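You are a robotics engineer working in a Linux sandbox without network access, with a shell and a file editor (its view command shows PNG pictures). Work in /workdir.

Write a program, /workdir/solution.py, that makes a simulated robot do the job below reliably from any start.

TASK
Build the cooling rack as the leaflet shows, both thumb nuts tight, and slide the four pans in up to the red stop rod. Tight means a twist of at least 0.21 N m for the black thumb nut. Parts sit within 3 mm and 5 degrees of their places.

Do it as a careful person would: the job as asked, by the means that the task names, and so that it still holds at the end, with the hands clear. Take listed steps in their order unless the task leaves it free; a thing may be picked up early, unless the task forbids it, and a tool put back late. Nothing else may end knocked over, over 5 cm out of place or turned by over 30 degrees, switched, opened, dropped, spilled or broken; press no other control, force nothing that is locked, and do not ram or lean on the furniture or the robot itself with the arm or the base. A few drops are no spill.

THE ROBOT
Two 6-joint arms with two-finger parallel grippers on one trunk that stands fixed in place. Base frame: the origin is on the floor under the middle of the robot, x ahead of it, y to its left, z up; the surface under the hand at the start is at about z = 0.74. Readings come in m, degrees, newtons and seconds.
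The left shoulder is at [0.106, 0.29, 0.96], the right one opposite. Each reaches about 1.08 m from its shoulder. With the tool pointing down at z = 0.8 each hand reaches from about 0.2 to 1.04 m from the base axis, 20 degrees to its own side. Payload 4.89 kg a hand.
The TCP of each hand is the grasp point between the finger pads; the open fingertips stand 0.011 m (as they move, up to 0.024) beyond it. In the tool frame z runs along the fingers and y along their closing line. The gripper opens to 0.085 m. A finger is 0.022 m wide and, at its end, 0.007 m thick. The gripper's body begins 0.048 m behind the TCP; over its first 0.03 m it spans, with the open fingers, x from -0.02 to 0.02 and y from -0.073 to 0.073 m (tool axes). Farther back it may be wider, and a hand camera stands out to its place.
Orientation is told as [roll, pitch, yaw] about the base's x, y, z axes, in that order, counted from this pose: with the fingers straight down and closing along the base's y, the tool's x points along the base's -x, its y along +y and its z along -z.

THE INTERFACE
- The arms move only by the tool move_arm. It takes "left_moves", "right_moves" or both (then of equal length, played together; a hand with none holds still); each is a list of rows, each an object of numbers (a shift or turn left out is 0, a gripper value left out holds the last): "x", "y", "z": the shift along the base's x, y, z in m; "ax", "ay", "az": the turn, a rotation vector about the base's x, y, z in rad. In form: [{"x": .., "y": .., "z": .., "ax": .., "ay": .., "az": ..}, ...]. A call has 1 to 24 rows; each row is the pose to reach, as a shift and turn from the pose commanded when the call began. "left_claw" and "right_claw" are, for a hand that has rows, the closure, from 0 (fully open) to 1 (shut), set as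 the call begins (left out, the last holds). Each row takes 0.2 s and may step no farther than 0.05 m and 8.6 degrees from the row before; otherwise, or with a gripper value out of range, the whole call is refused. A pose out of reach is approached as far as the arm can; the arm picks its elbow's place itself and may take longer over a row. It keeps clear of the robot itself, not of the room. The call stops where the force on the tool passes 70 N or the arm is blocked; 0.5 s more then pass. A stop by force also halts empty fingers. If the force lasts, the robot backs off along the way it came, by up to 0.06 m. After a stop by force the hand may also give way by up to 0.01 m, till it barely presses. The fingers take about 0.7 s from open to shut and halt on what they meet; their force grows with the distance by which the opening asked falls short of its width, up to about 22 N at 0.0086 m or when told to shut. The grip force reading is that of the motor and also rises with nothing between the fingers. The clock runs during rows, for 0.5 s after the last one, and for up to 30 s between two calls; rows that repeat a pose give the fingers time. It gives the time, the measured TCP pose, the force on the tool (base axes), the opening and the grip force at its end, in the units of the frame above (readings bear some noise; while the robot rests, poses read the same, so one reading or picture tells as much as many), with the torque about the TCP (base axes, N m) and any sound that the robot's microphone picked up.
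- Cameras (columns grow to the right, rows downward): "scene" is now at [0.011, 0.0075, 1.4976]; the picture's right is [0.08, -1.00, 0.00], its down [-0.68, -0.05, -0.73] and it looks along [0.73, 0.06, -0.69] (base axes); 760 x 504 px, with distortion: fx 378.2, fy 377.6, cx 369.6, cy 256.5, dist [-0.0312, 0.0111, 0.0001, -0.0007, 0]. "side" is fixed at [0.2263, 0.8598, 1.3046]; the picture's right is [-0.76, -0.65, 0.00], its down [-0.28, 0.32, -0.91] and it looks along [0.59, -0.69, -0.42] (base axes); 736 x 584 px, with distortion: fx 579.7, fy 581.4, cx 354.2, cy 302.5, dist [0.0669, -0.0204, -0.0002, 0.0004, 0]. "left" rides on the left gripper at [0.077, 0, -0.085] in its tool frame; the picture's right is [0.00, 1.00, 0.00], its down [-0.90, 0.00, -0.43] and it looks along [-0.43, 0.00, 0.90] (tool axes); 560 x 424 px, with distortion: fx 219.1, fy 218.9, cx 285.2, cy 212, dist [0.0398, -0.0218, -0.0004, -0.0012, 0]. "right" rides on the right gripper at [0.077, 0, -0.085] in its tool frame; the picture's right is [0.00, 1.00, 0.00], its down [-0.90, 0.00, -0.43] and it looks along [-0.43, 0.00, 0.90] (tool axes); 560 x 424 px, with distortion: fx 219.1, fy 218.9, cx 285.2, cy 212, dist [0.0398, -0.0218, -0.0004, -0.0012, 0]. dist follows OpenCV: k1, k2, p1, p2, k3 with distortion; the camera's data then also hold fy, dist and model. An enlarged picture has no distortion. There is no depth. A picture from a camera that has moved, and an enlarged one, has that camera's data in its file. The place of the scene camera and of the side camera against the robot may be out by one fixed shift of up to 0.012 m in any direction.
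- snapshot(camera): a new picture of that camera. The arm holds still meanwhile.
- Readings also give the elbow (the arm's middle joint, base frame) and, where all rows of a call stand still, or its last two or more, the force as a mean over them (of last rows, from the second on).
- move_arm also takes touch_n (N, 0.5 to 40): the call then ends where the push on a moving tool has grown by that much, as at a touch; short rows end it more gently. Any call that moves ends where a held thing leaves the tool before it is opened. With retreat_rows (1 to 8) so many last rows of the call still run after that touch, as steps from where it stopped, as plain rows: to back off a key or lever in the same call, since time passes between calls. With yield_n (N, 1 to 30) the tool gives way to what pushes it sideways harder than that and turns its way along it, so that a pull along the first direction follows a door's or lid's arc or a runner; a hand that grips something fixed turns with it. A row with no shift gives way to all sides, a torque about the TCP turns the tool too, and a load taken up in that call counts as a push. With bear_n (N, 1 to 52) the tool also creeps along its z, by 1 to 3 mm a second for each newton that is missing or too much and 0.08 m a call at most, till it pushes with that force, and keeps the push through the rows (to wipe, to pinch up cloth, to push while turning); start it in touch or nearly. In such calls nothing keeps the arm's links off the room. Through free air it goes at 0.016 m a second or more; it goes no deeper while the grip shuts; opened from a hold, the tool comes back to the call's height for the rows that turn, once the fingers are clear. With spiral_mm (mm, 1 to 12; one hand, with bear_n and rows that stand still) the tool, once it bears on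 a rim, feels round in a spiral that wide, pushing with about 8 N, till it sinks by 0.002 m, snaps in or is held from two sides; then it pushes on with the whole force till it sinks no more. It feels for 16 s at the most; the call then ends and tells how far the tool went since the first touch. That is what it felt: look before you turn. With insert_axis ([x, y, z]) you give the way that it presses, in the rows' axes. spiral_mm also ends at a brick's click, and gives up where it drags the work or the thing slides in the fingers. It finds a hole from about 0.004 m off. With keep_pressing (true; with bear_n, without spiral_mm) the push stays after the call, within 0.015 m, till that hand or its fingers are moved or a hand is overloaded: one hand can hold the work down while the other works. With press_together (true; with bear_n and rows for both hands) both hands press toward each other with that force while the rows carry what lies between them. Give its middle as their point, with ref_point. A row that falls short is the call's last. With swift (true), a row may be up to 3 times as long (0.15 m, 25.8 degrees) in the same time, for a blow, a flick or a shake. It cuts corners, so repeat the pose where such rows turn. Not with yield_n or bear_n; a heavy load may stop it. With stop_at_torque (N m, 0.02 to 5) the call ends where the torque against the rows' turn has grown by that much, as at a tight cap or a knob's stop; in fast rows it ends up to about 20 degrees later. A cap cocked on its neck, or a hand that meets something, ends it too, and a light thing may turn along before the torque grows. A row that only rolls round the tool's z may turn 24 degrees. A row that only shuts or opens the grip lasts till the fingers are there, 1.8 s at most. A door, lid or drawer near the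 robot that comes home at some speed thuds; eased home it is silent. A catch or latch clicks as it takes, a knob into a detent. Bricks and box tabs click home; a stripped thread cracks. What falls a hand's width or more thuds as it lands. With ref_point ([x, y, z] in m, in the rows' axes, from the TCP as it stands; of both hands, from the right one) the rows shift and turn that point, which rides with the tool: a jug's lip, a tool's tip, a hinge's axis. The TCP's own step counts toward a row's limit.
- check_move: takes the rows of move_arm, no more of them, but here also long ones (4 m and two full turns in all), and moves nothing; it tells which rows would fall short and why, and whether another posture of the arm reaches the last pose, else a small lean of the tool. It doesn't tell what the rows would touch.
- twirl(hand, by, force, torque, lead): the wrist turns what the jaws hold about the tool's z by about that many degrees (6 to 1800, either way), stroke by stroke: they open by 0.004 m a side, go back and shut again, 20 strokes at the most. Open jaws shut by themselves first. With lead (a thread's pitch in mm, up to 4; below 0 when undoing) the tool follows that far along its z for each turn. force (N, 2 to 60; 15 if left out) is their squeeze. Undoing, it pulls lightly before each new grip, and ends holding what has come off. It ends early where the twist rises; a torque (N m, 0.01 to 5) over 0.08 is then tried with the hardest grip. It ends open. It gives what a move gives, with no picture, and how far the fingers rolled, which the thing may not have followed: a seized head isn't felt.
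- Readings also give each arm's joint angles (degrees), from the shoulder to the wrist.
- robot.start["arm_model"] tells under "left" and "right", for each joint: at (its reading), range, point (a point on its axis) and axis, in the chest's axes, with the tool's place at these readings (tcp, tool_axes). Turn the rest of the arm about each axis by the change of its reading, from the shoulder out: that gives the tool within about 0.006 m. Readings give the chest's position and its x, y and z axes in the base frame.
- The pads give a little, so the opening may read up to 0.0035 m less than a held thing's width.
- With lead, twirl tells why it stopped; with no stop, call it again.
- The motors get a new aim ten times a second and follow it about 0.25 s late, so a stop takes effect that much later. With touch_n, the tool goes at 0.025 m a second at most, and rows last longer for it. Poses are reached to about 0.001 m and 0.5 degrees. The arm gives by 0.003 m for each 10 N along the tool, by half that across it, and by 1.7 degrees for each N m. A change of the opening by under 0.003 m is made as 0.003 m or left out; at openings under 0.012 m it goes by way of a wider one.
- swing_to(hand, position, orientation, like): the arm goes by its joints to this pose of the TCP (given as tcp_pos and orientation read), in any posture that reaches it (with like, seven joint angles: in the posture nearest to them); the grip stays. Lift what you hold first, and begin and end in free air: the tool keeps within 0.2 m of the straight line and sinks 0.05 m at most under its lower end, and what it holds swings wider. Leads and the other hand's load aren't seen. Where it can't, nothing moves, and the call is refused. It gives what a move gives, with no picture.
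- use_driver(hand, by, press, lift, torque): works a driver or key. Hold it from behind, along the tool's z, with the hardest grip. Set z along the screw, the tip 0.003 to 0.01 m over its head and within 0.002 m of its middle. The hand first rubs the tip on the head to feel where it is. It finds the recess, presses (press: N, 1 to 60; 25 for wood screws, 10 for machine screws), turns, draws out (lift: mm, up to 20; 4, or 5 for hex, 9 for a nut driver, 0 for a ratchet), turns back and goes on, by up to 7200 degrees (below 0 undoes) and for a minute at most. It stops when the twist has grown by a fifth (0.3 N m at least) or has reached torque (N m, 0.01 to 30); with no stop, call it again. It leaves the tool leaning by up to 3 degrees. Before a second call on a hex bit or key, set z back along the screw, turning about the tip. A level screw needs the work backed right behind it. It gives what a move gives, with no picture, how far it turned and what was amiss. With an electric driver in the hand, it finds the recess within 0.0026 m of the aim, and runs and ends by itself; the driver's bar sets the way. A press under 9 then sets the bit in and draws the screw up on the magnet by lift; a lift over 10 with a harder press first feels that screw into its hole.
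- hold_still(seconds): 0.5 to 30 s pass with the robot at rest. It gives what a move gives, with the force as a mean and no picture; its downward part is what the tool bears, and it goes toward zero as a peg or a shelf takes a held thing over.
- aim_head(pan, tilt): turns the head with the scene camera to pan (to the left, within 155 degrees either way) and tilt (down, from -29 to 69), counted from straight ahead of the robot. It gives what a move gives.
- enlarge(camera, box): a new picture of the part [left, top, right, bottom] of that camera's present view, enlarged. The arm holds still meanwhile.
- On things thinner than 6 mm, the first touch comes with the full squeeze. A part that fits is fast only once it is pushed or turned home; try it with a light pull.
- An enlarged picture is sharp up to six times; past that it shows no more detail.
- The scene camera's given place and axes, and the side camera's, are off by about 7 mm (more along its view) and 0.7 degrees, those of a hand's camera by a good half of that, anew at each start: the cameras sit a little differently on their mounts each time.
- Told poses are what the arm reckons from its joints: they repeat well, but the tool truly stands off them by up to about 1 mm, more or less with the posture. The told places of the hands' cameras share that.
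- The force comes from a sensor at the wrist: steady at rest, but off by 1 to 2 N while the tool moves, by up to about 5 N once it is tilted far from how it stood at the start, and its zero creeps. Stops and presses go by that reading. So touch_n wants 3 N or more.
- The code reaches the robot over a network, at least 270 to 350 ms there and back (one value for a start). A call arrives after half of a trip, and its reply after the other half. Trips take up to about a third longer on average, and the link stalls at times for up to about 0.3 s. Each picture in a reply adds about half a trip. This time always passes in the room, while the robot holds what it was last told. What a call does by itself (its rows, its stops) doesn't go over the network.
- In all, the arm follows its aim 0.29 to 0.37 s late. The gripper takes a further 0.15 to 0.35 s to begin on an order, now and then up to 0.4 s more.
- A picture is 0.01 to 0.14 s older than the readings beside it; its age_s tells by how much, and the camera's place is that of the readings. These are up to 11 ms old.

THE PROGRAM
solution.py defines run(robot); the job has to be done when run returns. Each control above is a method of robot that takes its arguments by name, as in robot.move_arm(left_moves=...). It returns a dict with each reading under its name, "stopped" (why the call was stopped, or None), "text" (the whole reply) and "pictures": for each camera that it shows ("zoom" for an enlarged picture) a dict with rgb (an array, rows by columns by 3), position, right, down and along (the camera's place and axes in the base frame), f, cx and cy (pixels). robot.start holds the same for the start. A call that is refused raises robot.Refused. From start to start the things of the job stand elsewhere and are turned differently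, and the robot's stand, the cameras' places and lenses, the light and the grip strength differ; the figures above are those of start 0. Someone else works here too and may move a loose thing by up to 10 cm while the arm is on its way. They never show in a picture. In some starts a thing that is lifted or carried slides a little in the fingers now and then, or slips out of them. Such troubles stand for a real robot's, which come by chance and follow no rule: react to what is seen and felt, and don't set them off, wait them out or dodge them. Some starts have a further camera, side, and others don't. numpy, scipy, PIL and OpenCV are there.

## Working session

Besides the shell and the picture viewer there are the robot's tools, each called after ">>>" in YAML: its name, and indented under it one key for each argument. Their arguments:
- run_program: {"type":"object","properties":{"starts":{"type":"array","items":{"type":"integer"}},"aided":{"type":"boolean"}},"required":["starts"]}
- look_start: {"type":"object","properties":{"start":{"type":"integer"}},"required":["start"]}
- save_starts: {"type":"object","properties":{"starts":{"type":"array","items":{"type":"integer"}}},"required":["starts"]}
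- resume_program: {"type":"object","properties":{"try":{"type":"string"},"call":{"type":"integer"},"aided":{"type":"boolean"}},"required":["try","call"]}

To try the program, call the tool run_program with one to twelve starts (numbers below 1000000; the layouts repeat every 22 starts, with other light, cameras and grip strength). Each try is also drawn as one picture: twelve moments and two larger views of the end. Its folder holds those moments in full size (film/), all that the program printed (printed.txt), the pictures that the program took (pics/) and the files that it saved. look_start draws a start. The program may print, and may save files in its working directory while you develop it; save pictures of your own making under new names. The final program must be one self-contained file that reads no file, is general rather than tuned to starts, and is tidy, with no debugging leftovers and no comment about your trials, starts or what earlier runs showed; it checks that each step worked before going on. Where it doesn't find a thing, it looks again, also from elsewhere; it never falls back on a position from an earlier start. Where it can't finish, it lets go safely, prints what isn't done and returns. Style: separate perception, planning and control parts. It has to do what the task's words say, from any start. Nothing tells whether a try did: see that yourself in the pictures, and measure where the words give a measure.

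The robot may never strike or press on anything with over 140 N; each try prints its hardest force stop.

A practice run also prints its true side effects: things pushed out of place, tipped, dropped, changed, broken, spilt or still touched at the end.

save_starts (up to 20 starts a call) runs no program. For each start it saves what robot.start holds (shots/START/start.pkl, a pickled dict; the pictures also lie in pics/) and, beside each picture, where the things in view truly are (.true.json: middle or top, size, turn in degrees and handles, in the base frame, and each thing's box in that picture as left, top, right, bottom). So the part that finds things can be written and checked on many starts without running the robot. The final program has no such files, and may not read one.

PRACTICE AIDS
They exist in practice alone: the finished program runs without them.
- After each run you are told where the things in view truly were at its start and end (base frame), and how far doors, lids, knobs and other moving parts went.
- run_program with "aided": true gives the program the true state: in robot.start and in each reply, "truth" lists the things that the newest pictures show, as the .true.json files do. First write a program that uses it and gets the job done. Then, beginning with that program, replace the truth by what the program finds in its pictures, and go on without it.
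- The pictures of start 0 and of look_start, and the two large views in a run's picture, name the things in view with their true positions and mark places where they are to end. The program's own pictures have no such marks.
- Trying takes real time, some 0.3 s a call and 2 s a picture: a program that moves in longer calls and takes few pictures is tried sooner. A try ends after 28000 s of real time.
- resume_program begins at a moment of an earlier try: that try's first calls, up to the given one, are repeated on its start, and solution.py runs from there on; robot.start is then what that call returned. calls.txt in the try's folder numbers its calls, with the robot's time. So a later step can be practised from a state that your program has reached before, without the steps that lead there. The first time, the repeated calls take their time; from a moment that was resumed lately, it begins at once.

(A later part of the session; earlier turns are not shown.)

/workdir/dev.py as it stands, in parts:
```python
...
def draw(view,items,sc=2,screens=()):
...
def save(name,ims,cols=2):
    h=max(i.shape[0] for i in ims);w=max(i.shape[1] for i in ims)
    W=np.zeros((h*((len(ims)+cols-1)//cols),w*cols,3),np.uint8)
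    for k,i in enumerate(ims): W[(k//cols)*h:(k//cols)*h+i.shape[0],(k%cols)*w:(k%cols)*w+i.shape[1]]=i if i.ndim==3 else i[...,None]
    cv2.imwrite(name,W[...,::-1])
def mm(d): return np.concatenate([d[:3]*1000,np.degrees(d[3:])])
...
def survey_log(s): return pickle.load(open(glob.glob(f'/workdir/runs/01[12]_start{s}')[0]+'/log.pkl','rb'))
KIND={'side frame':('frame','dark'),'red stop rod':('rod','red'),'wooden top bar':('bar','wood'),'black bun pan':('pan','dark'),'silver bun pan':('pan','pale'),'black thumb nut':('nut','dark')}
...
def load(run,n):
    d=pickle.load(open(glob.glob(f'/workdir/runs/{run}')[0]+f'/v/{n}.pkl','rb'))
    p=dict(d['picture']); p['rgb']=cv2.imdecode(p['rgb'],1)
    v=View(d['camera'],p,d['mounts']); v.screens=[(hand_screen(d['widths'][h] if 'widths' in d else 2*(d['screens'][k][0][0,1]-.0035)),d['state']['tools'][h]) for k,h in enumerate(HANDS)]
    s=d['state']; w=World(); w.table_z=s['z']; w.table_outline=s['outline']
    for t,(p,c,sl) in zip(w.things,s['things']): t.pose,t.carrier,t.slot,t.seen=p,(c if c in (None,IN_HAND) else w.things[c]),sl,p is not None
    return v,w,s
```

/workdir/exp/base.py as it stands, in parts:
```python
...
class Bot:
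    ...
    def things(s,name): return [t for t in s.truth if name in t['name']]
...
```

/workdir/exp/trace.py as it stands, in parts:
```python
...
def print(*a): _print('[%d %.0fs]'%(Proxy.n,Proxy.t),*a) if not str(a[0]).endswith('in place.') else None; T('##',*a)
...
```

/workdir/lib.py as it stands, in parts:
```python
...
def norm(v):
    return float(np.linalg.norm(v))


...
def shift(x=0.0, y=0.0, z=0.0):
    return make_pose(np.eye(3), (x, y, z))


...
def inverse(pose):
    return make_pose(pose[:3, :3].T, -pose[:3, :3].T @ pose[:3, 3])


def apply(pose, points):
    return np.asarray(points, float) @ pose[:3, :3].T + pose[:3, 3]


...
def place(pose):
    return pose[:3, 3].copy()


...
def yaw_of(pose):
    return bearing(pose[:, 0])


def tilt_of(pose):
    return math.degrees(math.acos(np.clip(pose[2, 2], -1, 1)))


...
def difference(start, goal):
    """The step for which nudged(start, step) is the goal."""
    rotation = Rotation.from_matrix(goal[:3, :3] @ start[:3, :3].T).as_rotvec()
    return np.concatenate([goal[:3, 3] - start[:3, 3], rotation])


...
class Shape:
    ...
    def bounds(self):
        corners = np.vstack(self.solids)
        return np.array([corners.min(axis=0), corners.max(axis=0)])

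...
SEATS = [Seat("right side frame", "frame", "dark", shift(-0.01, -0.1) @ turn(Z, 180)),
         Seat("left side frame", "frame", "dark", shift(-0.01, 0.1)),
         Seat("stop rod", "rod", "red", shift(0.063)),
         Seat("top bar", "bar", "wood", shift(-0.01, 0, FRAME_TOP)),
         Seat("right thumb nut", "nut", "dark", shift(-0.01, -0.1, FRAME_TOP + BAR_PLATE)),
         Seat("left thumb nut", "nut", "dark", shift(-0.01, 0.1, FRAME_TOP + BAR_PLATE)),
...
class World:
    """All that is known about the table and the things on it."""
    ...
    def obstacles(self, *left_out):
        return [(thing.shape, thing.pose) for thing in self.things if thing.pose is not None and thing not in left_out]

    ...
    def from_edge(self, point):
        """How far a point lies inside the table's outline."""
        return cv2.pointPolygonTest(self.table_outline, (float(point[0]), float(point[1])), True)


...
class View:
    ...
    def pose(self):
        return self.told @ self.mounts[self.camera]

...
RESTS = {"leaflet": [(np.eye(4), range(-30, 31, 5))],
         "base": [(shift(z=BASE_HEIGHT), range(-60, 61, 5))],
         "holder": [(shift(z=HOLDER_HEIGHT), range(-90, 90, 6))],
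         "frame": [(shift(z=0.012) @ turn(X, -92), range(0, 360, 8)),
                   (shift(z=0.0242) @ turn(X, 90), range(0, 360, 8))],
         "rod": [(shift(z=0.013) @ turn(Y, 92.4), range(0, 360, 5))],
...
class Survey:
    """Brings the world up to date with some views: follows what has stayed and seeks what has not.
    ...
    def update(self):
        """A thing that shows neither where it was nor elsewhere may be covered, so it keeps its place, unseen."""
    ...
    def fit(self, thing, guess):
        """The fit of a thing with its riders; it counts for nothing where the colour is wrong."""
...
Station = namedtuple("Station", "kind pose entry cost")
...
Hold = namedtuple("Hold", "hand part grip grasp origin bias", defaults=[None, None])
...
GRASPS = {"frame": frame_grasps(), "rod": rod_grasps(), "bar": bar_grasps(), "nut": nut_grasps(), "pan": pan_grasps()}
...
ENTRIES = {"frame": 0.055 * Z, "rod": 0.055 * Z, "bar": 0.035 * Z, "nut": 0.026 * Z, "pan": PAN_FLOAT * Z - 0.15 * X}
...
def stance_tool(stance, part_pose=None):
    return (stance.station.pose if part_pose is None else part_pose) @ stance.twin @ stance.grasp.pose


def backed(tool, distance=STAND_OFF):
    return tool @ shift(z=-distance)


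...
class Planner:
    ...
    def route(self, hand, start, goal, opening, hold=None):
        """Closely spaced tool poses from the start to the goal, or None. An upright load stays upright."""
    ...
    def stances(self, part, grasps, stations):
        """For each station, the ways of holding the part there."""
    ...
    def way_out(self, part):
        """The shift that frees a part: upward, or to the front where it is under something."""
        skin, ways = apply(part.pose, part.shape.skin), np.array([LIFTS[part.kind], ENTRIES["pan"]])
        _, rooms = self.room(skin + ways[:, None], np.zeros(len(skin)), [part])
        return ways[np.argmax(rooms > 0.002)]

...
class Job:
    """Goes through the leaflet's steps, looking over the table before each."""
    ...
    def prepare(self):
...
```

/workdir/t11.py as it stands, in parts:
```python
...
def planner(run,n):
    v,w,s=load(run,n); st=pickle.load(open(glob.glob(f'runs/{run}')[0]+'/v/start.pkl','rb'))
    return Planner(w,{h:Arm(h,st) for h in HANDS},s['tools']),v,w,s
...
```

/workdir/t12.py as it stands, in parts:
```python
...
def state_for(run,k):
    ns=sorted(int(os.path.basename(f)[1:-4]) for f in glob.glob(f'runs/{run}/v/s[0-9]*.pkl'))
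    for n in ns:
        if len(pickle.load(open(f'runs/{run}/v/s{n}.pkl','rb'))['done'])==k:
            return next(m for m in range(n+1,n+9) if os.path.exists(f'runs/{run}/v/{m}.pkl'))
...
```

```bash
cd /workdir && cat dev.py vw.py; ls runs/024_start70/v | sort -n | tr '\n' ' '; sed -n '/^class Thing/,$p' src/01*.py
```

```text
from lib import *
import pickle
np.set_printoptions(suppress=True,precision=2,linewidth=200)
def draw(view,items,sc=2,screens=()):
    im=cv2.resize(view.rgb,None,fx=sc,fy=sc,interpolation=cv2.INTER_CUBIC)
    im=(255*np.clip(im/255.,0,1)**0.7).astype(np.uint8)
    for shape,pose in items:
        s=EdgeScan(view,shape,pose,0.002,[i for i in list(items)+list(screens) if i[1] is not pose])
        if not s.count: continue
        off,st=s.nearest(0.0006)
        for p,o,t in zip(s.pixels,off,st):
            ok=abs(o)<max(1,0.0006*s.scale) and t>0.4
            cv2.circle(im,tuple(int(v) for v in np.rint(((p+0.5)*sc-0.5)*16)),20,(0,255,0) if ok else (255,0,0),-1,cv2.LINE_AA,4)
    return im
def save(name,ims,cols=2):
    h=max(i.shape[0] for i in ims);w=max(i.shape[1] for i in ims)
    W=np.zeros((h*((len(ims)+cols-1)//cols),w*cols,3),np.uint8)
    for k,i in enumerate(ims): W[(k//cols)*h:(k//cols)*h+i.shape[0],(k%cols)*w:(k%cols)*w+i.shape[1]]=i if i.ndim==3 else i[...,None]
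    cv2.imwrite(name,W[...,::-1])
def mm(d): return np.concatenate([d[:3]*1000,np.degrees(d[3:])])
import glob,time
def survey_log(s): return pickle.load(open(glob.glob(f'/workdir/runs/01[12]_start{s}')[0]+'/log.pkl','rb'))
KIND={'side frame':('frame','dark'),'red stop rod':('rod','red'),'wooden top bar':('bar','wood'),'black bun pan':('pan','dark'),'silver bun pan':('pan','pale'),'black thumb nut':('nut','dark')}
def errors(w,truth):
    out=[]
    for t in truth:
        if t['name'] not in KIND: continue
        c=[p for p in w.parts if (p.kind,p.colour)==KIND[t['name']] and p.pose is not None]
        out.append(t['name'].split()[-1][0]+('%d'%(1000*min(norm(p.middle-t['centre']) for p in c)) if c else 'X'))
    return ' '.join(out)
def load(run,n):
    d=pickle.load(open(glob.glob(f'/workdir/runs/{run}')[0]+f'/v/{n}.pkl','rb'))
    p=dict(d['picture']); p['rgb']=cv2.imdecode(p['rgb'],1)
    v=View(d['camera'],p,d['mounts']); v.screens=[(hand_screen(d['widths'][h] if 'widths' in d else 2*(d['screens'][k][0][0,1]-.0035)),d['state']['tools'][h]) for k,h in enumerate(HANDS)]
    s=d['state']; w=World(); w.table_z=s['z']; w.table_outline=s['outline']
    for t,(p,c,sl) in zip(w.things,s['things']): t.pose,t.carrier,t.slot,t.seen=p,(c if c in (None,IN_HAND) else w.things[c]),sl,p is not None
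    return v,w,s
import sys
from dev import *
run=sys.argv[1]; cols=int(sys.argv[2]); sc=float(sys.argv[3]); ims=[]
for n in sys.argv[4:]:
    r=run
    if ':' in n: r,n=n.split(':')
    v,w,s=load(r,int(n))
    im=(255*np.clip(cv2.resize(v.rgb,None,fx=sc,fy=sc,interpolation=cv2.INTER_AREA)/255.,0,1)**0.75).astype(np.uint8)
    cv2.putText(im,n,(5,20),0,0.6,(255,0,0),2); ims.append(im)
save('pics/a.png',ims,cols)
s102.pkl s106.pkl s108.pkl s110.pkl s112.pkl s114.pkl s116.pkl s118.pkl s35.pkl s63.pkl s82.pkl start.pkl 3.pkl 4.pkl 5.pkl 7.pkl 9.pkl 11.pkl 13.pkl 15.pkl 17.pkl 19.pkl 21.pkl 24.pkl 26.pkl 28.pkl 30.pkl 32.pkl 34.pkl 36.pkl 37.pkl 39.pkl 41.pkl 44.pkl 47.pkl 49.pkl 52.pkl 57.pkl 63.pkl 65.pkl 66.pkl 68.pkl 70.pkl 73.pkl 76.pkl 82.pkl 84.pkl 85.pkl 87.pkl 89.pkl 92.pkl 96.pkl 102.pkl 105.pkl 106.pkl 107.pkl 108.pkl 109.pkl 110.pkl 111.pkl 112.pkl 113.pkl 114.pkl 115.pkl 116.pkl 117.pkl 118.pkl 119.pkl 120.pkl class Thing:
    """Something on the table. Its pose is None while it is not known; `hints` are then poses worth a look.

    A part's `carrier` is the holder or the base, in which it then has a `slot`, or IN_HAND, or None if it is loose.
    """

    def __init__(self, kind, colour):
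        self.kind, self.colour, self.shape = kind, colour, SHAPES[kind]
        self.pose, self.seen, self.hints = None, False, []
        self.carrier, self.slot = None, None

    @property
    def middle(self):
        return apply(self.pose, self.shape.middle)


class World:
    """All that is known about the table and the things on it."""

    def __init__(self):
        self.table_z, self.table_outline = TABLE_HEIGHT, None
        self.base, self.holder, self.leaflet = Thing("base", "blue"), Thing("holder", "wood"), Thing("leaflet", "pale")
        self.parts = [Thing(seat.kind, seat.colour) for seat in SEATS]
        self.things = [self.leaflet, self.base, self.holder, *self.parts]
        for kind, slots in HOLDER_SLOTS.items():
            for part, slot in zip((part for part in self.parts if part.kind == kind), slots):
                part.carrier, part.slot = self.holder, slot

    def riders(self, carrier):
        return [part for part in self.parts if part.carrier is carrier]

    def spare_parts(self, seat):
        """The parts that would suit the seat and are not in the rack yet."""
        return [part for part in self.parts
                if part.carrier is not self.base and (part.kind, part.colour) == (seat.kind, seat.colour)]

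    def obstacles(self, *left_out):
        return [(thing.shape, thing.pose) for thing in self.things if thing.pose is not None and thing not in left_out]

    def surroundings(self, thing):
        return self.obstacles(thing, *self.riders(thing))

    def whole_shape(self, thing):
        """A thing and all that stands on it, as one shape."""
        shape = Shape().include(thing.shape, np.eye(4))
        for part in self.riders(thing):
            shape.include(part.shape, part.slot)
        return shape

    def put(self, thing, pose, seen=True):
        thing.pose, thing.seen = pose, seen and pose is not None
        for part in self.riders(thing):
            self.put(part, None if pose is None else pose @ part.slot, seen)

    def lose(self, part, *hints):
        part.carrier, part.hints = None, list(hints)
        self.put(part, None)

    def ground(self, points, left_out):
        """The height of the table, or of the low things on it, under each point."""
        heights = np.full(len(points), self.table_z)
        for shape, pose in self.obstacles(left_out):
            flat = apply(inverse(pose), points)[:, :2]
            for low, high in shape.solids:
                if tilt_of(pose) < 10 and pose[2, 3] + high[2] < self.table_z + 0.035:
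                    over = np.all((flat > low[:2]) & (flat < high[:2]), axis=1)
                    heights[over] = np.maximum(heights[over], pose[2, 3] + high[2])
        return heights

    def play_round(self, part, pose):
        """How far the part would be, at the pose, from the table and from everything else; below zero inside them."""
        points = apply(pose, part.shape.edges(X)[0])
        lowest = min(apply(pose, hull)[:, 2].min() for hull in part.shape.hulls)
        to_things = [shape.distance(at, points, 0.03).min() for shape, at in self.obstacles(part)]
        return min([lowest - self.table_z, *to_things])

    def from_edge(self, point):
        """How far a point lies inside the table's outline."""
        return cv2.pointPolygonTest(self.table_outline, (float(point[0]), float(point[1])), True)
```

```bash
cd /workdir && cat src/03*.py; cat > t26.py <<'E'
from dev import *
run='024_start70'
for n in (4,5,7,9,11,34,36,106):
    v,w,s=load(run,n)
    print(n,v.camera,'z',round(w.table_z,4),'mount',mm(difference(np.eye(4),s['mounts']['scene'])),'outline',None if w.table_outline is None else (w.table_outline*1000).astype(int).tolist())
    print('   ',' '.join(t.kind[:2]+('X' if t.pose is None else str((t.middle*1000).astype(int))+'%.0f'%yaw_of(t.pose)) for t in w.things if not t.carrier))
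ims=[]
for n in (4,5):
    v,w,s=load(run,n); ims.append(draw(v,[],1))
for n in (105,106):
    v,w,s=load(run,n); ims.append(draw(v,w.obstacles(),1))
save('pics/a.png',ims,2)
E
python t26.py
```

```text
# ======================================================================================
# Perception, part 1: fitting a model's edges to pictures
# ======================================================================================

def camera_pose(picture):
    axes = np.column_stack([picture["right"], picture["down"], picture["along"]])
    return make_pose(Rotation.from_matrix(axes).as_matrix(), picture["position"])


class View:
    """A picture without distortion, with the told pose of its camera and the mounts' corrections."""

    def __init__(self, camera, picture, mounts):
        self.camera, self.mounts, self.screens = camera, mounts, []
        self.told = camera_pose(picture)
        self.focal = np.array([picture["f"], picture.get("fy", picture["f"])], float)
        self.centre = np.array([picture["cx"], picture["cy"]], float)
        self.rgb = np.ascontiguousarray(picture["rgb"])
        if picture.get("dist") is not None:
            matrix = np.array([[self.focal[0], 0, self.centre[0]], [0, self.focal[1], self.centre[1]], [0, 0, 1]])
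            self.rgb = cv2.undistort(self.rgb, matrix, np.asarray(picture["dist"], float))
        self.rgb = self.rgb.astype(np.float32)
        self.size = np.array(self.rgb.shape[1::-1])

    @property
    def pose(self):
        return self.told @ self.mounts[self.camera]

    @cached_property
    def grain(self):
        """The usual change from pixel to pixel where the picture shows no edge."""
        change = ndimage.gaussian_filter1d(cv2.blur(self.rgb, (1, 5))[::5], 1.0, axis=1, order=1)
        return float(np.median(np.linalg.norm(change, axis=2)))

    def project(self, points):
        local = apply(inverse(self.pose), points)
        return self.centre + self.focal * local[..., :2] / np.maximum(local[..., 2:], 1e-4)

    def shows(self, pixels, border=3):
        return np.all((pixels >= border) & (pixels <= self.size - 1 - border), axis=-1)

    def sees(self, points, screens):
        """Which of the points are in the picture and not hidden by the hands or the screens (shapes with poses)."""
        seen = self.shows(self.project(points))
        for shape, pose in [*screens, *self.screens]:
            seen[seen] = ~shape.hides(pose, place(self.pose), points[seen])
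        return seen

    def colours(self, pixels):
        """The colours at a two-dimensional array of pixel places."""
        return cv2.remap(self.rgb, pixels.astype(np.float32), None, cv2.INTER_LINEAR, borderMode=cv2.BORDER_REPLICATE)

    def on_level(self, pixels, z):
        """Where the rays through the pixels meet the height z."""
        flat = (np.asarray(pixels, float) - self.centre) / self.focal
        rays = np.concatenate([flat, np.ones_like(flat[..., :1])], axis=-1) @ self.pose[:3, :3].T
        return place(self.pose) + rays * (z - self.pose[2, 3]) / rays[..., 2:]


def lever(pivot, origin):
    """Turns a small step about the pivot into the same motion, told as a step about the origin."""
    matrix = np.eye(6)
    matrix[:3, 3:] = np.cross(np.eye(3), np.asarray(origin) - pivot).T
    return matrix


def freedom(pose, shifts, turns, about=None):
    """Columns of likely steps of a pose: shifts and turns along the axes of `about` (or its own)."""
    about = pose if about is None else about
    axes = np.kron(np.eye(2), about[:3, :3])
    return lever(place(about), place(pose)) @ axes @ np.diag([*shifts, *np.radians(turns)])


class EdgeScan:
    """How strongly a view changes across each visible edge of a shape, up to `reach` to either side."""

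    def __init__(self, view, shape, pose, reach, screens=()):
        eye = place(view.pose)
        points, tangents = shape.edges(apply(inverse(pose), eye))
        points, tangents = apply(pose, points), tangents @ pose[:3, :3].T
        seen = view.sees(points, [(shape, pose), *screens]) & (np.abs(dots(unit(points - eye), tangents)) < 0.97)
        self.view, self.points, self.count = view, points[seen], int(seen.sum())
        if self.count:
            self._scan(tangents[seen], place(pose), reach)

    def _scan(self, tangents, origin, reach):
        view, points = self.view, self.points
        self.pixels = view.project(points)
        along = unit(view.project(points + 1e-4 * tangents) - self.pixels)
        self.across = along[:, ::-1] * (1, -1)
        pull = np.column_stack([np.sum((view.project(points + 1e-5 * axis) - self.pixels) * self.across, axis=1)
                                for axis in (X, Y, Z)]) / 1e-5
        self.slopes = np.hstack([pull, np.cross(points - origin, pull)])
        self.scale = float(np.median(np.linalg.norm(pull, axis=1)))
        self.half = int(np.clip(reach * self.scale, 4, 150)) + 2
        offsets = np.arange(-self.half, self.half + 1)
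        line = self.pixels[:, None] + offsets[None, :, None] * self.across[:, None]
        stride = float(np.clip(0.0006 * self.scale, 0.7, 1.5))
        profile = np.mean([view.colours(line + k * stride * along[:, None]) for k in range(-2, 3)], axis=0)
        change = np.linalg.norm(ndimage.gaussian_filter1d(profile, 1.0, axis=1, order=1, mode="nearest"), axis=2)
        faint = np.maximum(1.5 + 0.02 * profile.mean(axis=2), 2.7 * view.grain)
        self.change, self.strength = change, change ** 2 / (change ** 2 + faint ** 2)

    def support(self, steps, blur):
        """For each trial step of the pose, the mean edge strength found under the shape's edges."""
        width = max(0.7, blur * self.scale)
        table = ndimage.maximum_filter1d(self.strength, 2 * int(width / 2) + 1, axis=1)
        table = ndimage.gaussian_filter1d(table, width, axis=1, mode="nearest")
        table[:, [0, -1]] = table.mean()
        rows = np.arange(0, self.count, 1 + self.count // 400)
        columns = np.clip(np.rint(steps @ self.slopes[rows].T).astype(int) + self.half, 0, 2 * self.half)
        return table[rows, columns].mean(axis=1)

    def nearest(self, window):
        """For each edge, the offset in pixels of the picture's edge next to it, and that edge's strength."""
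        change, rows = self.change, np.arange(self.count)
        peaks = (change[:, 1:-1] >= change[:, :-2]) & (change[:, 1:-1] > change[:, 2:])
        closeness = np.exp(-0.5 * (np.arange(1 - self.half, self.half) / max(1.5, window * self.scale)) ** 2)
        best = np.argmax(peaks * closeness * self.strength[:, 1:-1] * change[:, 1:-1] ** 0.3, axis=1)
        before, peak, after = (change[rows, best + k] for k in range(3))
        fraction = np.clip(0.5 * (after - before) / np.maximum(2 * peak - before - after, 1e-6), -0.5, 0.5)
        return best + 1 + fraction - self.half, self.strength[rows, best + 1] * peaks[rows, best]

    def equations(self, window):
        """Normal equations for the step that lays the shape's edges on the picture's."""
        offsets, strength = self.nearest(window)
        weights = strength ** 2 / (1 + (offsets / max(0.8, 0.5 * window * self.scale)) ** 2) ** 2
        weights *= min(1.0, 150 / self.count)
        return (self.slopes.T * weights) @ self.slopes, (self.slopes.T * weights) @ offsets

    def matched(self):
        """How many of the edges have an edge of the picture right on them."""
        offsets, strength = self.nearest(0.0006)
        return int(np.sum((np.abs(offsets) < max(1.0, 0.0006 * self.scale)) & (strength > 0.4)))


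# A measured pose, the share of the model's edges that bear it out, and how many were in view.
Fit = namedtuple("Fit", "pose share count")
FEWEST_EDGES = 8
# The share that has to be borne out, from afar and from close by.
GOOD_SHARE, CLOSE_SHARE = 0.55, 0.7


def convincing(fit):
    """Whether a fit from close by can be acted on; of many edges, a smaller share will do."""
    return fit.share >= np.interp(fit.count, (150, 300), (CLOSE_SHARE, 0.62))


def search_pose(view, shape, pose, spread, screens):
    """The best pose within the spread, by a narrowing random search."""
    moves = spread[:3].T[:, None] + np.cross(spread[3:].T[:, None], box_corners(shape.bounds) @ pose[:3, :3].T)
    extent = float(np.sqrt(np.sum(moves ** 2, axis=(0, 2)).max()))
    scan = EdgeScan(view, shape, pose, 2.5 * extent, screens)
    if scan.count < FEWEST_EDGES:
        return pose
    random = np.random.default_rng(0)
    trials, blur = random.normal(size=(1500, 6)), extent / 4
    sizes = np.sqrt(np.mean(np.sum(moves ** 2, axis=2), axis=1))
    while True:
        score = scan.support(trials @ spread.T, blur)
        best = trials[np.argsort(0.002 * np.sum(trials ** 2, axis=1) - score)[:60]]
        if blur < 0.0004:
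            return nudged(pose, spread @ best[0])
        trials = np.vstack([best, np.repeat(best, 15, axis=0)
                            + random.normal(size=(900, 6)) * np.minimum(0.5, blur / (sizes + 1e-9))])
        blur *= 0.7


def settle_pose(view, shape, pose, guess, spread, screens):
    """Least-squares fit, begun at the pose and drawn toward the guess where the picture leaves it open."""
    state = np.linalg.lstsq(spread, difference(guess, pose), rcond=None)[0]
    for window in (0.002, 0.0015, 0.001, 0.001, 0.0007, 0.0005, 0.0005):
        scan = EdgeScan(view, shape, pose, 2 * window, screens)
        if scan.count < FEWEST_EDGES:
            return Fit(pose, 0.0, scan.count)
        stiffness, pull = scan.equations(window)
        state += np.linalg.solve(np.eye(6) + spread.T @ stiffness @ spread, spread.T @ pull - state)
        pose = nudged(guess, spread @ state)
    return Fit(pose, scan.matched() / scan.count, scan.count)


def fit_pose(view, shape, guess, spread, screens=()):
    """Where a shape stands, given a guess and the spread of the guess's error."""
    seeds = [guess, search_pose(view, shape, guess, spread, screens)]
    near, far = (settle_pose(view, shape, search_pose(view, shape, seed, spread / 4, screens), guess, spread, screens)
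                 for seed in seeds)
    return far if far.share > near.share else near


def fit_likeliest(view, shape, guesses, screens, lead=0.05):
    """The fit from the first of the guesses (pose and spread), unless a later one is better by the lead."""
    best, score = None, -np.inf
    for guess, spread in guesses:
        fit = fit_pose(view, shape, guess, spread, screens)
        if fit.share > score:
            best, score = fit, fit.share + (0.03 if best else lead)
        if best.share > 0.92:
            break
    return best


def fit_in_hand(view, shape, tool, grip, screens, carried):
    """Where a held shape is: as it was gripped or, once carried, also slid down and swung round between the pads."""
    pads = tool @ shift(z=0.012)
    down = unit(tool[2, 1] * tool[:3, 1] - Z)
    slips = itertools.product((0, -7, 7, -14, 14, -22, 22, -32, 32), (0, 0.005, 0.01, 0.017, 0.025, 0.033))
    poses = [shift(*drop * down) @ pads @ turn(Y, swing) @ inverse(pads) @ tool @ grip for swing, drop in slips]
    pinched = apply(pads @ turn(X, 90), level_grid(0.009, 0.003).reshape(-1, 3))
    poses[1:] = [pose for pose in poses[1:] if carried and shape.distance(pose, pinched, np.inf).min() < 0.001]
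    guesses = [(pose, freedom(pose, (0.0035, 0.0006, 0.0035), (0.6, 2.5, 0.6), pads)) for pose in poses]
    plumb = make_pose(np.column_stack([np.cross(tool[:3, 1], down), tool[:3, 1], down]), place(pads))
    sway = 0.15 if shape is SHAPES["rod"] else 2.5  # The rod hangs straight under the pads, so nothing turns it.
    usual = freedom(poses[0], (0.0003, 0.0006, 0.0035), (0.6, sway, 0.6), plumb) if carried else guesses[0][1] / 3
    fit = fit_likeliest(view, shape, [(poses[0], usual), *guesses], screens, lead=0.1)
    if fit.share >= CLOSE_SHARE:
        return fit
    tips = tool @ shift(z=0.02)
    askew = [tips @ turn(np.cross(Y, down @ tool[:3, :3]), lean) @ inverse(tips) @ pose
             for pose in poses[:18] for lean in (0, -4, 4)]
    guesses = [(pose, freedom(pose, (0.003, 0.001, 0.003), (2.5, 2.5, 2.5), tips)) for pose in askew]
    other = fit_likeliest(view, shape, guesses, screens)
    return other if other.share > fit.share + 0.1 else fit


def wrong_way_up(view, kind, pose, screens):
    """Whether the view shows a nut's or bar's plain face where the pose has the other one, or the reverse."""
    if kind not in PLAIN_FACES:
        return False
    face, eye = PLAIN_FACES[kind], place(view.pose)
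    facing = unit(eye - place(pose)) @ pose[:3, :3] @ face.normal
    points = apply(pose if facing > 0 else pose @ face.flip, face.points)
    seen = view.sees(points, screens)
    if abs(facing) < 0.45 or seen.mean() < 0.8:
        return False
    per_mm = 0.001 * view.focal[0] / norm(points[0] - eye)
    logs = np.log(cv2.GaussianBlur(view.rgb.mean(axis=2), (0, 0), max(1.0, 0.4 * per_mm)) + 4)
    columns, rows = np.rint(view.project(points[seen])).astype(int).T
    roughness = np.percentile(np.hypot(*np.gradient(logs))[rows, columns], 88) * per_mm
    return (roughness < face.roughest) != (facing > 0)


# A shape with a guess of its pose and the spread of that guess. Each of its sightings is the told pose of a
# camera and the shape's pose in that camera's axes.
Landmark = namedtuple("Landmark", "shape guess spread sightings")


def best_mount(landmarks, doubt_m, doubt_deg):
    """The correction of a camera's told pose with which its sightings agree best with each other and the guesses.

    Also gives the landmarks' poses and how far, in metres, the sightings still disagree.
    """
    scales = np.repeat([doubt_m, math.radians(doubt_deg)], 3)
    seen = []
    for index, landmark in enumerate(landmarks):
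        corners = box_corners(landmark.shape.bounds)
        seen += [(index, corners, told, unit(apply(pose, corners))) for told, pose in landmark.sightings]

    def unpack(state):
        mount, *steps = state.reshape(-1, 6)
        return nudged(np.eye(4), scales * mount), [nudged(landmark.guess, landmark.spread @ step)
                                                   for landmark, step in zip(landmarks, steps)]

    def misses(state):
        mount, poses = unpack(state)
        return np.ravel([np.cross(apply(inverse(told @ mount) @ poses[index], corners), rays)
                         for index, corners, told, rays in seen])

    best = least_squares(lambda state: np.concatenate([misses(state) / 0.0003, state]),
                         np.zeros(6 + 6 * len(landmarks)), loss="soft_l1", f_scale=2).x
    return (*unpack(best), float(np.sqrt(np.mean(misses(best) ** 2))))
4 scene z 0.74 mount [0. 0. 0. 0. 0. 0.] outline [[607, -746], [1350, -747], [1351, 560], [608, 560]]
    leX baX hoX baX nuX nuX paX paX paX paX
5 scene z 0.74 mount [0. 0. 0. 0. 0. 0.] outline [[607, -746], [1350, -747], [1351, 560], [608, 560]]
    leX baX hoX baX nuX nuX paX paX paX paX
7 left z 0.74 mount [0. 0. 0. 0. 0. 0.] outline [[607, -746], [1350, -747], [1351, 560], [608, 560]]
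    le[1124 -375  900]-1 ba[862 -91 780]0 hoX ba[ 733 -670  756]105 nu[ 947 -655  750]-0 nu[ 741 -576  752]-0 pa[ 697 -393  775]172 pa[682 133 779]178 pa[957 181 756]-10 pa[ 935 -419  754]62
9 left z 0.74 mount [0. 0. 0. 0. 0. 0.] outline [[607, -746], [1350, -747], [1351, 560], [608, 560]]
    le[1124 -375  900]-1 ba[862 -91 780]0 hoX ba[ 733 -670  756]105 nu[ 947 -655  750]-0 nu[ 741 -576  752]-0 pa[ 697 -393  775]172 pa[682 133 779]178 pa[957 181 756]-10 pa[ 935 -419  754]62
11 left z 0.74 mount [ 0.26 10.38 10.71 -0.35 -0.1   0.11] outline [[588, -722], [1307, -724], [1311, 547], [592, 549]]
    le[1122 -374  877]-1 ba[862 -89 757]-0 ho[884 388 737]-10 ba[ 722 -661  742]105 nu[ 920 -637  746]-0 nu[ 722 -562  747]-0 pa[ 698 -393  751]173 pa[683 135 756]177 pa[938 180 749]-10 pa[ 911 -408  749]63
34 right z 0.74 mount [ 0.26 10.38 10.71 -0.35 -0.1   0.11] outline [[588, -722], [1307, -724], [1311, 547], [592, 549]]
    le[1122 -374  877]-1 ba[862 -89 757]-0 ho[884 388 737]-10 ba[ 722 -661  742]105 nu[ 920 -637  746]-0 nu[ 722 -562  747]-0 pa[ 698 -393  751]173 pa[683 135 756]177 pa[938 180 749]-10 pa[ 911 -408  749]63
36 scene z 0.7396 mount [10.67 11.36 14.95 -0.34 -0.15  0.07] outline [[588, -729], [1305, -731], [1307, 536], [590, 538]]
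    le[1123 -383  874]-1 ba[869 -99 749]-0 ho[885 378 733]-9 ba[ 724 -671  739]105 nu[ 918 -644  746]-0 nu[947  13 746]-0 pa[ 698 -402  750]173 pa[684 126 753]177 pa[936 170 748]-10 pa[ 910 -416  749]63
106 scene z 0.7396 mount [10.67 11.36 14.95 -0.34 -0.15  0.07] outline [[588, -729], [1305, -731], [1307, 536], [590, 538]]
    le[1123 -383  874]-1 ba[869 -99 749]-0 ho[884 388 753]-11 ba[ 724 -671  739]105 nu[ 918 -644  746]-0 nu[947  13 746]-0 pa[ 695 -401  752]173 pa[681 125 757]178 pa[931 166 752]-10 pa[ 902 -414  754]63
```

View /workdir/pics/a.png

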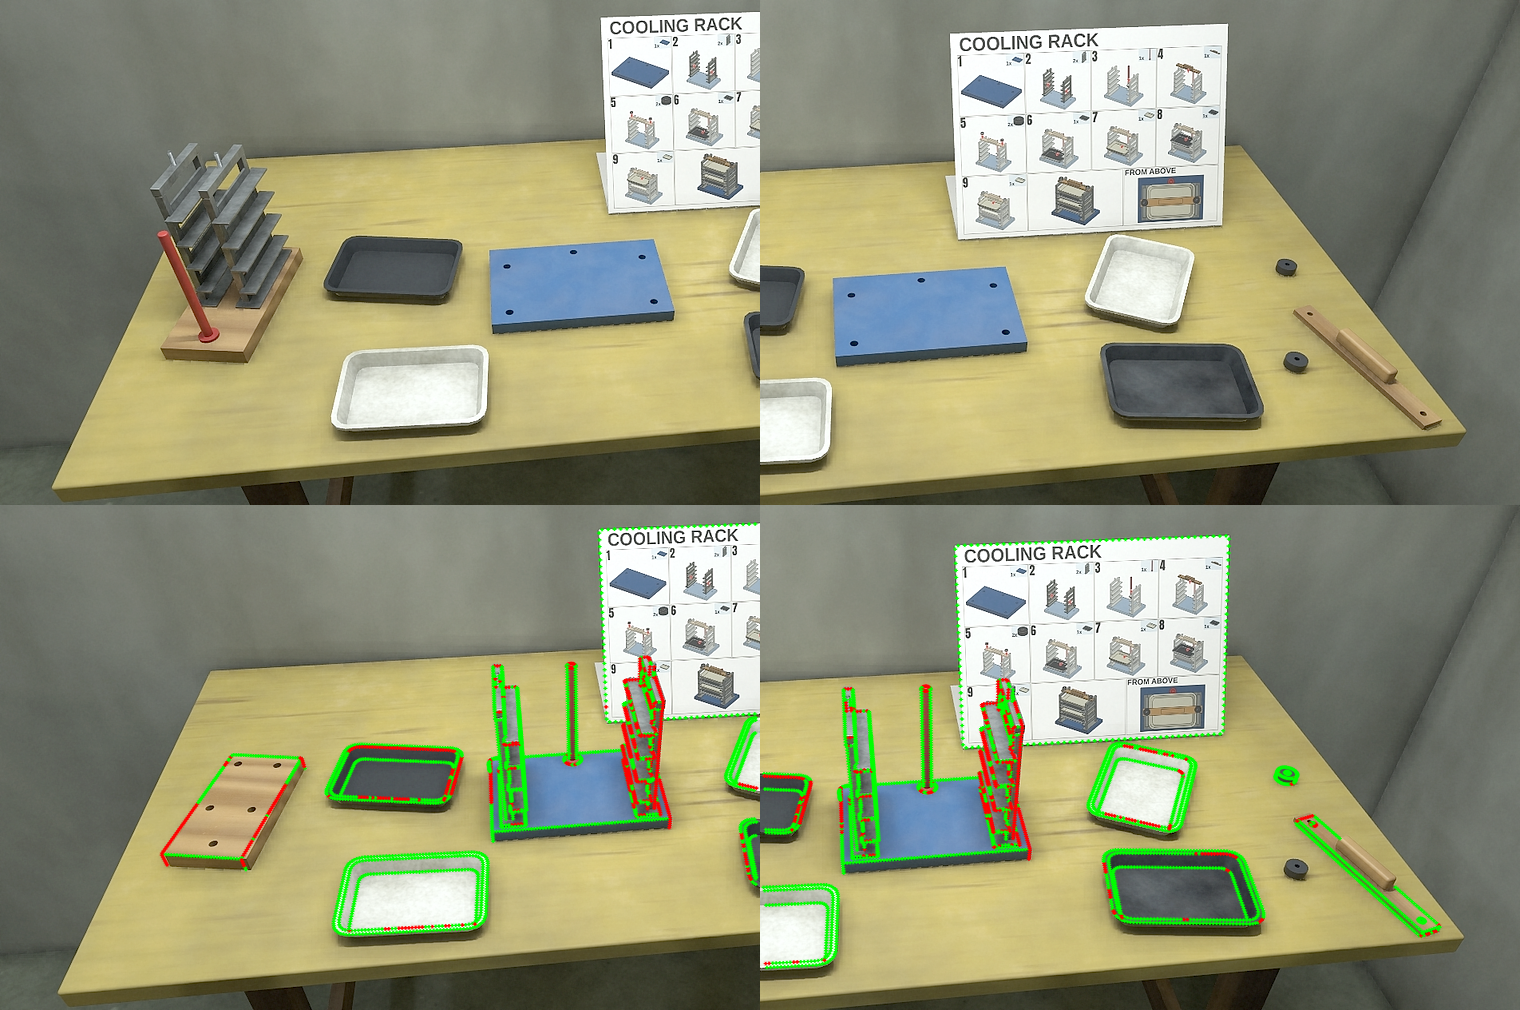

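```bash
cd /workdir; cat t11.py | head -20; cat > t27.py <<'E'
from dev import *
from t11 import planner
r=planner('024_start70',107)
print(type(r))
pl=r if isinstance(r,Planner) else [x for x in r if isinstance(x,Planner)][0]
w=pl.world
bar=[p for p in w.parts if p.kind=='bar'][0]; seat=[s for s in SEATS if s.kind=='bar'][0]
print(bar.shape.middle, place(bar.pose), tilt_of(bar.pose), pl.way_out(bar), w.from_edge(bar.middle))
goal=w.base.pose@seat.pose
start=Station("start", bar.pose, pl.way_out(bar), 0)
picks,ends=pl.stances(bar,GRASPS['bar'],[start,Station("seat", goal, ENTRIES['bar'], 0)])
print([(round(p.cost,1),p.hand,p.index,round(yaw_of(p.twin))) for p in picks]); print([(round(p.cost,1),p.hand,p.index,round(yaw_of(p.twin))) for p in ends])
for p in picks:
  for e in ends:
    if (p.hand,p.index)==(e.hand,e.index):
        tool=stance_tool(p); hold=Hold(p.hand,bar,inverse(p.grasp.pose),p.grasp)
        print(p.index,round(yaw_of(p.twin)),round(yaw_of(e.twin)),pl.route(p.hand,pl.tools[p.hand],backed(tool),p.grasp.opening) is not None, pl.route(p.hand,shift(*p.station.entry)@tool,shift(*e.station.entry)@stance_tool(e),p.grasp.width,hold) is not None)
E
python t27.py
```

```text
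from dev import *
def planner(run,n):
    v,w,s=load(run,n); st=pickle.load(open(glob.glob(f'runs/{run}')[0]+'/v/start.pkl','rb'))
    return Planner(w,{h:Arm(h,st) for h in HANDS},s['tools']),v,w,s
if __name__=='__main__':
    P,v,w,s=planner('015_start2',191); t=s['tools']['right']; a=P.arms['right']; print(a.limits)
    print(a.posture(t[None])[:2],a.posture(PARKED['right'][None])[:2],P.clearance('right',t[None],.04))
    for lw in (0,1):
        poses=sweep(t@TOOL_DOWN,PARKED['right']@TOOL_DOWN,[],lw)@TOOL_DOWN; p=a.posture(poses); print(p.ease[::6],p.spin[::6],P.clearance('right',poses,.04)[::6]*1000)
<class 'tuple'>
[0.   0.   0.01] [ 0.72 -0.67  0.73] 0.027418078576732292 [0.   0.   0.04] 0.0587306771925382
[]
[(np.float64(2.1), 'left', 2, 180), (np.float64(5.2), 'left', 3, 180), (np.float64(3.4), 'left', 4, 180), (np.float64(3.9), 'left', 5, 180), (np.float64(3.4), 'left', 7, 180), (np.float64(3.9), 'left', 8, 180), (np.float64(1.6), 'right', 0, 0), (np.float64(0.5), 'right', 1, 0), (np.float64(0.9), 'right', 2, 0), (np.float64(1.2), 'right', 3, 0), (np.float64(3.6), 'right', 4, 180), (np.float64(3.9), 'right', 5, 180), (np.float64(3.6), 'right', 7, 180), (np.float64(3.9), 'right', 8, 180)]
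```

```bash
cd /workdir && cat > t28.py <<'E'
from dev import *
import os,re
rows=[]
seen=set()
for r in sorted(glob.glob('runs/0[12]*_start*'),reverse=True):
    s=int(r.split('start')[1])
    fs=sorted(glob.glob(r+'/v/s[0-9]*.pkl'),key=lambda f:int(re.findall(r'(\d+).pkl',f)[0]))
    if s in seen or not fs or '021_' in r: continue
    seen.add(s)
    st=pickle.load(open(fs[0],'rb'))
    rows.append((s,r,*[mm(difference(np.eye(4),st['mounts'][c])) for c in ('scene','left','right')]))
A=np.array([x[2] for x in rows]); print(len(A),'scene std',A.std(0),'mean',A.mean(0),'max',np.abs(A).max(0))
H=np.array([x[3] for x in rows]+[x[4] for x in rows]); print('hand std',H.std(0),'max',np.abs(H).max(0))
print(sorted((round(x[2][2]),x[0]) for x in rows))
pickle.dump([x[1][5:] for x in rows],open('keep/runlist.pkl','wb'))
E
python t28.py; ls runs/024_start70; head -c 600 runs/024_start70/printed.txt
```

```text
78 scene std [5.11 5.1  8.1  0.35 0.41 0.41] mean [-0.88  2.2   3.35 -0.1   0.08  0.05] max [12.73 11.91 20.67  1.08  1.29  1.33]
hand std [2.43 2.51 4.74 0.24 0.23 0.28] max [ 7.54  8.72 12.7   0.64  0.59  0.73]
[(-16, 17), (-15, 20), (-11, 18), (-10, 75), (-9, 58), (-9, 71), (-7, 23), (-7, 24), (-6, 35), (-6, 59), (-6, 60), (-5, 37), (-5, 54), (-4, 1), (-4, 39), (-4, 53), (-3, 26), (-3, 27), (-3, 48), (-3, 49), (-3, 74), (-2, 40), (-2, 46), (-2, 67), (-1, 9), (0, 4), (0, 11), (0, 28), (0, 57), (1, 0), (1, 8), (1, 22), (1, 47), (1, 63), (2, 6), (2, 14), (2, 38), (3, 3), (3, 33), (3, 42), (4, 5), (4, 15), (4, 19), (5, 2), (5, 32), (5, 65), (5, 68), (6, 12), (6, 31), (6, 41), (6, 69), (6, 73), (8, 43), (8, 62), (8, 77), (9, 36), (9, 66), (10, 29), (10, 51), (11, 16), (11, 30), (11, 34), (11, 44), (11, 76), (12, 21), (12, 50), (13, 52), (13, 64), (14, 10), (14, 13), (14, 61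), (15, 25), (15, 70), (16, 72), (17, 55), (17, 56), (19, 45), (21, 7)]
calls.txt
film
film.png
pics
printed.txt
solution.py
trace.txt
v
[106 245s] Trying again: no way was found to bring the bar to its place.
[108 245s] Trying again: no way was found to bring the bar to its place.
[110 245s] Trying again: no way was found to bring the bar to its place.
[112 245s] Trying again: no way was found to bring the bar to its place.
[114 245s] Trying again: no way was found to bring the bar to its place.
[116 245s] Trying again: no way was found to bring the bar to its place.
[118 245s] Trying again: no way was found to bring the bar to its place.
[120 245s] Giving up: no way was found to bring the bar to its place. Not done: top bar, 
```

```bash
cd /workdir && ls shots/4 shots/4/pics | head -20; python - <<'E'
import json,glob
f=glob.glob('/workdir/shots/4/**/*scene*.true.json',recursive=True)[0]
d=json.load(open(f)); print(str(d)[:700])
E
sed -n 1,30p t6.py
```

```text
shots/4:
pics
start.pkl
world.pkl

shots/4/pics:
000_left.json
000_left.png
000_left.true.json
000_right.json
000_right.png
000_right.true.json
000_scene.json
000_scene.png
000_scene.true.json
000_side.json
000_side.png
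000_side.true.json
{'time_s': 0.0, 'things': [{'name': 'side frame', 'centre': [0.927, 0.402, 0.857], 'size': [0.036, 0.13, 0.22], 'yaw': -100.0, 'tilt': 0, 'foot_top_z': [0.747, 0.967], 'box': [193, 205, 226, 262]}, {'name': 'side frame', 'centre': [0.917, 0.343, 0.857], 'size': [0.036, 0.13, 0.22], 'yaw': -100.0, 'tilt': 0, 'foot_top_z': [0.747, 0.967], 'box': [211, 200, 248, 263]}, {'name': 'red stop rod', 'centre': [0.804, 0.394, 0.838], 'size': [0.026, 0.026, 0.183], 'yaw': -10.0, 'tilt': 0, 'foot_top_z': [0.747, 0.93], 'box': [195, 232, 219, 277]}, {'name': 'wooden top bar', 'centre': [0.718, -0.653, 0.754], 'size': [0.232, 0.028, 0.028], 'yaw': -165.0, 'tilt': 0, 'foot_top_z': [0.74, 0.768], 'box': [506
from dev import *
import sys
for s in map(int,sys.argv[1:]):
    M={k:np.eye(4) for k in('scene','side','left','right')}
    L=survey_log(s); t0=time.time(); tr=L[0]['truth']
    w=World(); wide=View('scene',L[0]['pic'],M); w.table_outline=table_outline(wide,.74)
    vs=[View('scene',l['pic'],M) for l in (L[1],L[2],L[3],L[5])]
    sv=Survey(w,vs,True); sv.update(); t1=time.time()
    th=[t for t in w.things if t.pose is not None and not t.carrier and t.kind in('base','pan','bar','holder')]
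    lm=[sv.landmark(t) for t in th]
    for k,t in enumerate(th):
        if t.kind=='pan':
            c=min((x['centre'] for x in tr),key=lambda c:norm(t.middle-c)); g=lm[k].guess.copy(); g[:2,3]=c[:2]
            lm[k]=lm[k]._replace(guess=g,spread=freedom(g,(.0005,.0005,.0003),(.02,.02,10)))
    P,miss=adjust_mount(lm,.012,.8)
    for t in w.things: t.pose=None
    for t,p in zip(th,P): w.put(t,p)
    w.table_outline=table_outline(wide,.74); sv=Survey(w,vs); sv.update()
    print(s,'%.0fs'%(t1-t0),'%.2f'%(miss*1e3),mm(difference(np.eye(4),M['scene'])).round(1),errors(w,tr),'|',' '.join('%s%s'%(t.kind[:2],'X' if t.pose is None else '%d'%(100*sv.fit(t,t.pose).share)) for t in w.things),None if w.base.pose is None else (place(w.base.pose)*1000).round(),flush=True)
    pickle.dump((w.table_outline,[t.pose for t in w.things]),open(f'shots/{s}/world.pkl','wb'))
save('pics/a.png',[draw(v,w.obstacles(),1) for v in vs],2)
```

```bash
cd /workdir && cat > t29.py <<'E'
# offline replay of Job.prepare on recorded starts; args: start numbers (none = all)
from dev import *
import sys,json,re,os,types
from multiprocessing import Pool
def replay(run):
    s=int(run.split('start')[1]); t0=time.time()
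    first=min(int(re.findall(r's(\d+).pkl',f)[0]) for f in glob.glob(f'runs/{run}/v/s[0-9]*.pkl'))
    st=pickle.load(open(f'runs/{run}/v/s{first}.pkl','rb'))
    ns=sorted(int(os.path.basename(f)[:-4]) for f in glob.glob(f'runs/{run}/v/[0-9]*.pkl'))
    M={k:np.eye(4) for k in ('scene','left','right')}
    def get(n):
        v,w,x=load(run,n); v.mounts=M; return v,x
    early=[get(n) for n in ns if n<first]
    scene=[v for v,x in early if v.camera=='scene']
    hands=[v for v,x in early if v.camera!='scene' and np.allclose(x['mounts']['scene'],np.eye(4))]
    later=[get(n)[0] for n in [n for n in ns if n>first][:2]]
    j=Job.__new__(Job); j.world=w=World(); j.earlier_views=()
    j.rig=types.SimpleNamespace(mounts=M,lenses={'scene':scene[0]},glance=lambda c:scene[0])
    j.handler=types.SimpleNamespace(hold=None,load=lambda h:None,park=lambda h:None)
    used=[]
    j.scene_views=lambda:scene[1:3]; j.other_views=lambda:(used.append(1) or v for v in hands); j.calibrate_hand=lambda h:st['things'][1][0]
    try: j.prepare()
    except Setback as e: return s,99,f'{s} FAIL {e}'
    sv=Survey(w,later); sv.update()
    tr=json.load(open(f'shots/{s%22}/pics/000_scene.true.json'))['things']; tr+= [t for t in survey_log(s%22)[0]['truth'] if not any(t['centre']==u['centre'] for u in tr)]
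    out=[];worst=0
    for t in tr:
        if t['name'] not in KIND: continue
        c=[apply(p.pose,p.shape.bounds.mean(axis=0))[:2] for p in w.parts if (p.kind,p.colour)==KIND[t['name']] and p.pose is not None]
        e=min([1000*norm(x-t['centre'][:2]) for x in c]+[99]); worst=max(worst,e); out.append(t['name'].split()[-1][0]+'%d'%e)
    zs=[1000*((t.pose@inverse(RESTS[t.kind][0][0]))[2,3]-w.table_z) for t in w.things[1:] if t.pose is not None and not t.carrier]
    return s,worst,'%d %.0fs hv%d %s %s dz %.0f..%.0f | %s'%(s,time.time()-t0,len(used),mm(difference(np.eye(4),M['scene'])).round(1),' '.join(out),min(zs),max(zs),' '.join('%s%s'%(t.kind[:2],'X' if t.pose is None else '%d'%(100*sv.fit(t,t.pose).share)) for t in w.things if not t.carrier))
if __name__=='__main__':
    runs=pickle.load(open('keep/runlist.pkl','rb'))
    if sys.argv[1:]: runs=[r for r in runs if r.split('start')[1] in sys.argv[1:]]
    R=Pool(2).map(replay,runs,1); R.sort(key=lambda r:-r[1])
    for r in R[:14]: print(re.sub(' +',' ',r[2]))
    print('worst-per-start percentiles',np.percentile([r[1] for r in R],[25,50,75,90]))
E
export OMP_NUM_THREADS=1 OPENBLAS_NUM_THREADS=1; time python t29.py
```

```text
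70 8s hv2 [10.7 11.4 14.9 -0.3 -0.2 0.1] f7 f6 r7 b19 p5 p3 p5 p8 n99 n5 dz -14..8 | le100 ba100 ho62 ba88 nu94 nu90 pa92 pa95 pa72 pa89
1 6s hv0 [ 7.6 3.1 -4. -0.5 1.3 0.1] f4 f3 r4 b2 p1 p5 p2 p1 n1 n1 dz -1..0 | le100 ba100 ho78 ba98 nu93 nu92 pa93 pa96 pa82 pa88
8 7s hv0 [ 7.4 9.5 1.1 -0.4 -0. -0.8] f4 f4 r3 b1 p1 p0 p1 p0 n0 n0 dz -2..0 | le100 ba100 ho74 ba98 nu97 nu91 pa95 pa96 pa82 pa95
29 6s hv0 [ 0.7 -6.2 9.9 -0. -1. -0.2] f1 f2 r1 b1 p2 p1 p1 p1 n2 n4 dz -1..0 | le100 ba100 ho77 ba98 nu94 nu92 pa92 pa97 pa76 pa93
33 7s hv0 [ 6. 10.7 2.9 -0.8 -0.3 0.5] f4 f3 r3 b1 p1 p1 p2 p2 n1 n1 dz -1..0 | le100 ba100 ho77 ba98 nu94 nu95 pa96 pa95 pa74 pa92
55 6s hv0 [ 2.1 -1. 16.7 -0.3 0.2 0. ] f4 f3 r4 b2 p1 p1 p1 p2 n2 n2 dz -1..1 | le100 ba100 ho79 ba99 nu93 nu91 pa97 pa95 pa79 pa95
45 6s hv0 [-4.6 4.8 19.3 0.1 0.7 0.5] f3 f3 r3 b2 p0 p1 p1 p1 n0 n1 dz -1..0 | le100 ba100 ho81 ba98 nu96 nu92 pa94 pa97 pa79 pa85
58 7s hv0 [-12.7 -6.8 -8.7 0.1 0.9 -0. ] f3 f3 r3 b2 p1 p3 p2 p2 n2 n2 dz -1..2 | le100 ba100 ho75 ba98 nu98 nu91 pa92 pa96 pa90 pa99
46 7s hv0 [ 2. -1. -1.9 0.1 0.1 -0.5] f3 f3 r3 b1 p1 p2 p1 p2 n2 n1 dz -1..1 | le98 ba100 ho81 ba97 nu95 nu92 pa96 pa95 pa88 pa98
31 6s hv0 [ 2.5 1.8 5.8 -0.2 -0.5 -0.4] f1 f1 r1 b3 p2 p2 p0 p0 n3 n2 dz -0..0 | le99 ba99 ho71 ba98 nu96 nu91 pa96 pa95 pa84 pa95
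73 6s hv0 [-3.9 6.7 6.2 0.4 0.7 0.1] f3 f2 r3 b1 p0 p1 p1 p1 n2 n1 dz -0..0 | le99 ba100 ho76 ba98 nu93 nu89 pa97 pa95 pa81 pa96
13 6s hv0 [ 2.1 -0.3 13.8 -0.4 -0. 0.2] f2 f1 r1 b2 p2 p1 p1 p1 n3 n3 dz -0..0 | le100 ba100 ho75 ba99 nu91 nu97 pa95 pa96 pa79 pa92
76 6s hv0 [-0.1 8.8 11.1 -0.6 -0.5 -0. ] f3 f2 r3 b2 p1 p1 p1 p0 n2 n2 dz -1..1 | le97 ba100 ho69 ba98 nu89 nu90 pa97 pa98 pa79 pa97
51 6s hv0 [-4. 0.1 10. -0. -0.6 0.9] f1 f0 r1 b1 p1 p3 p1 p0 n2 n2 dz -0..0 | le99 ba100 ho76 ba98 nu98 nu90 pa98 pa95 pa79 pa94
worst-per-start percentiles [1.94 2.37 3.28 3.91]
real	4m23.706s
user	8m33.824s
sys	0m4.303s
```

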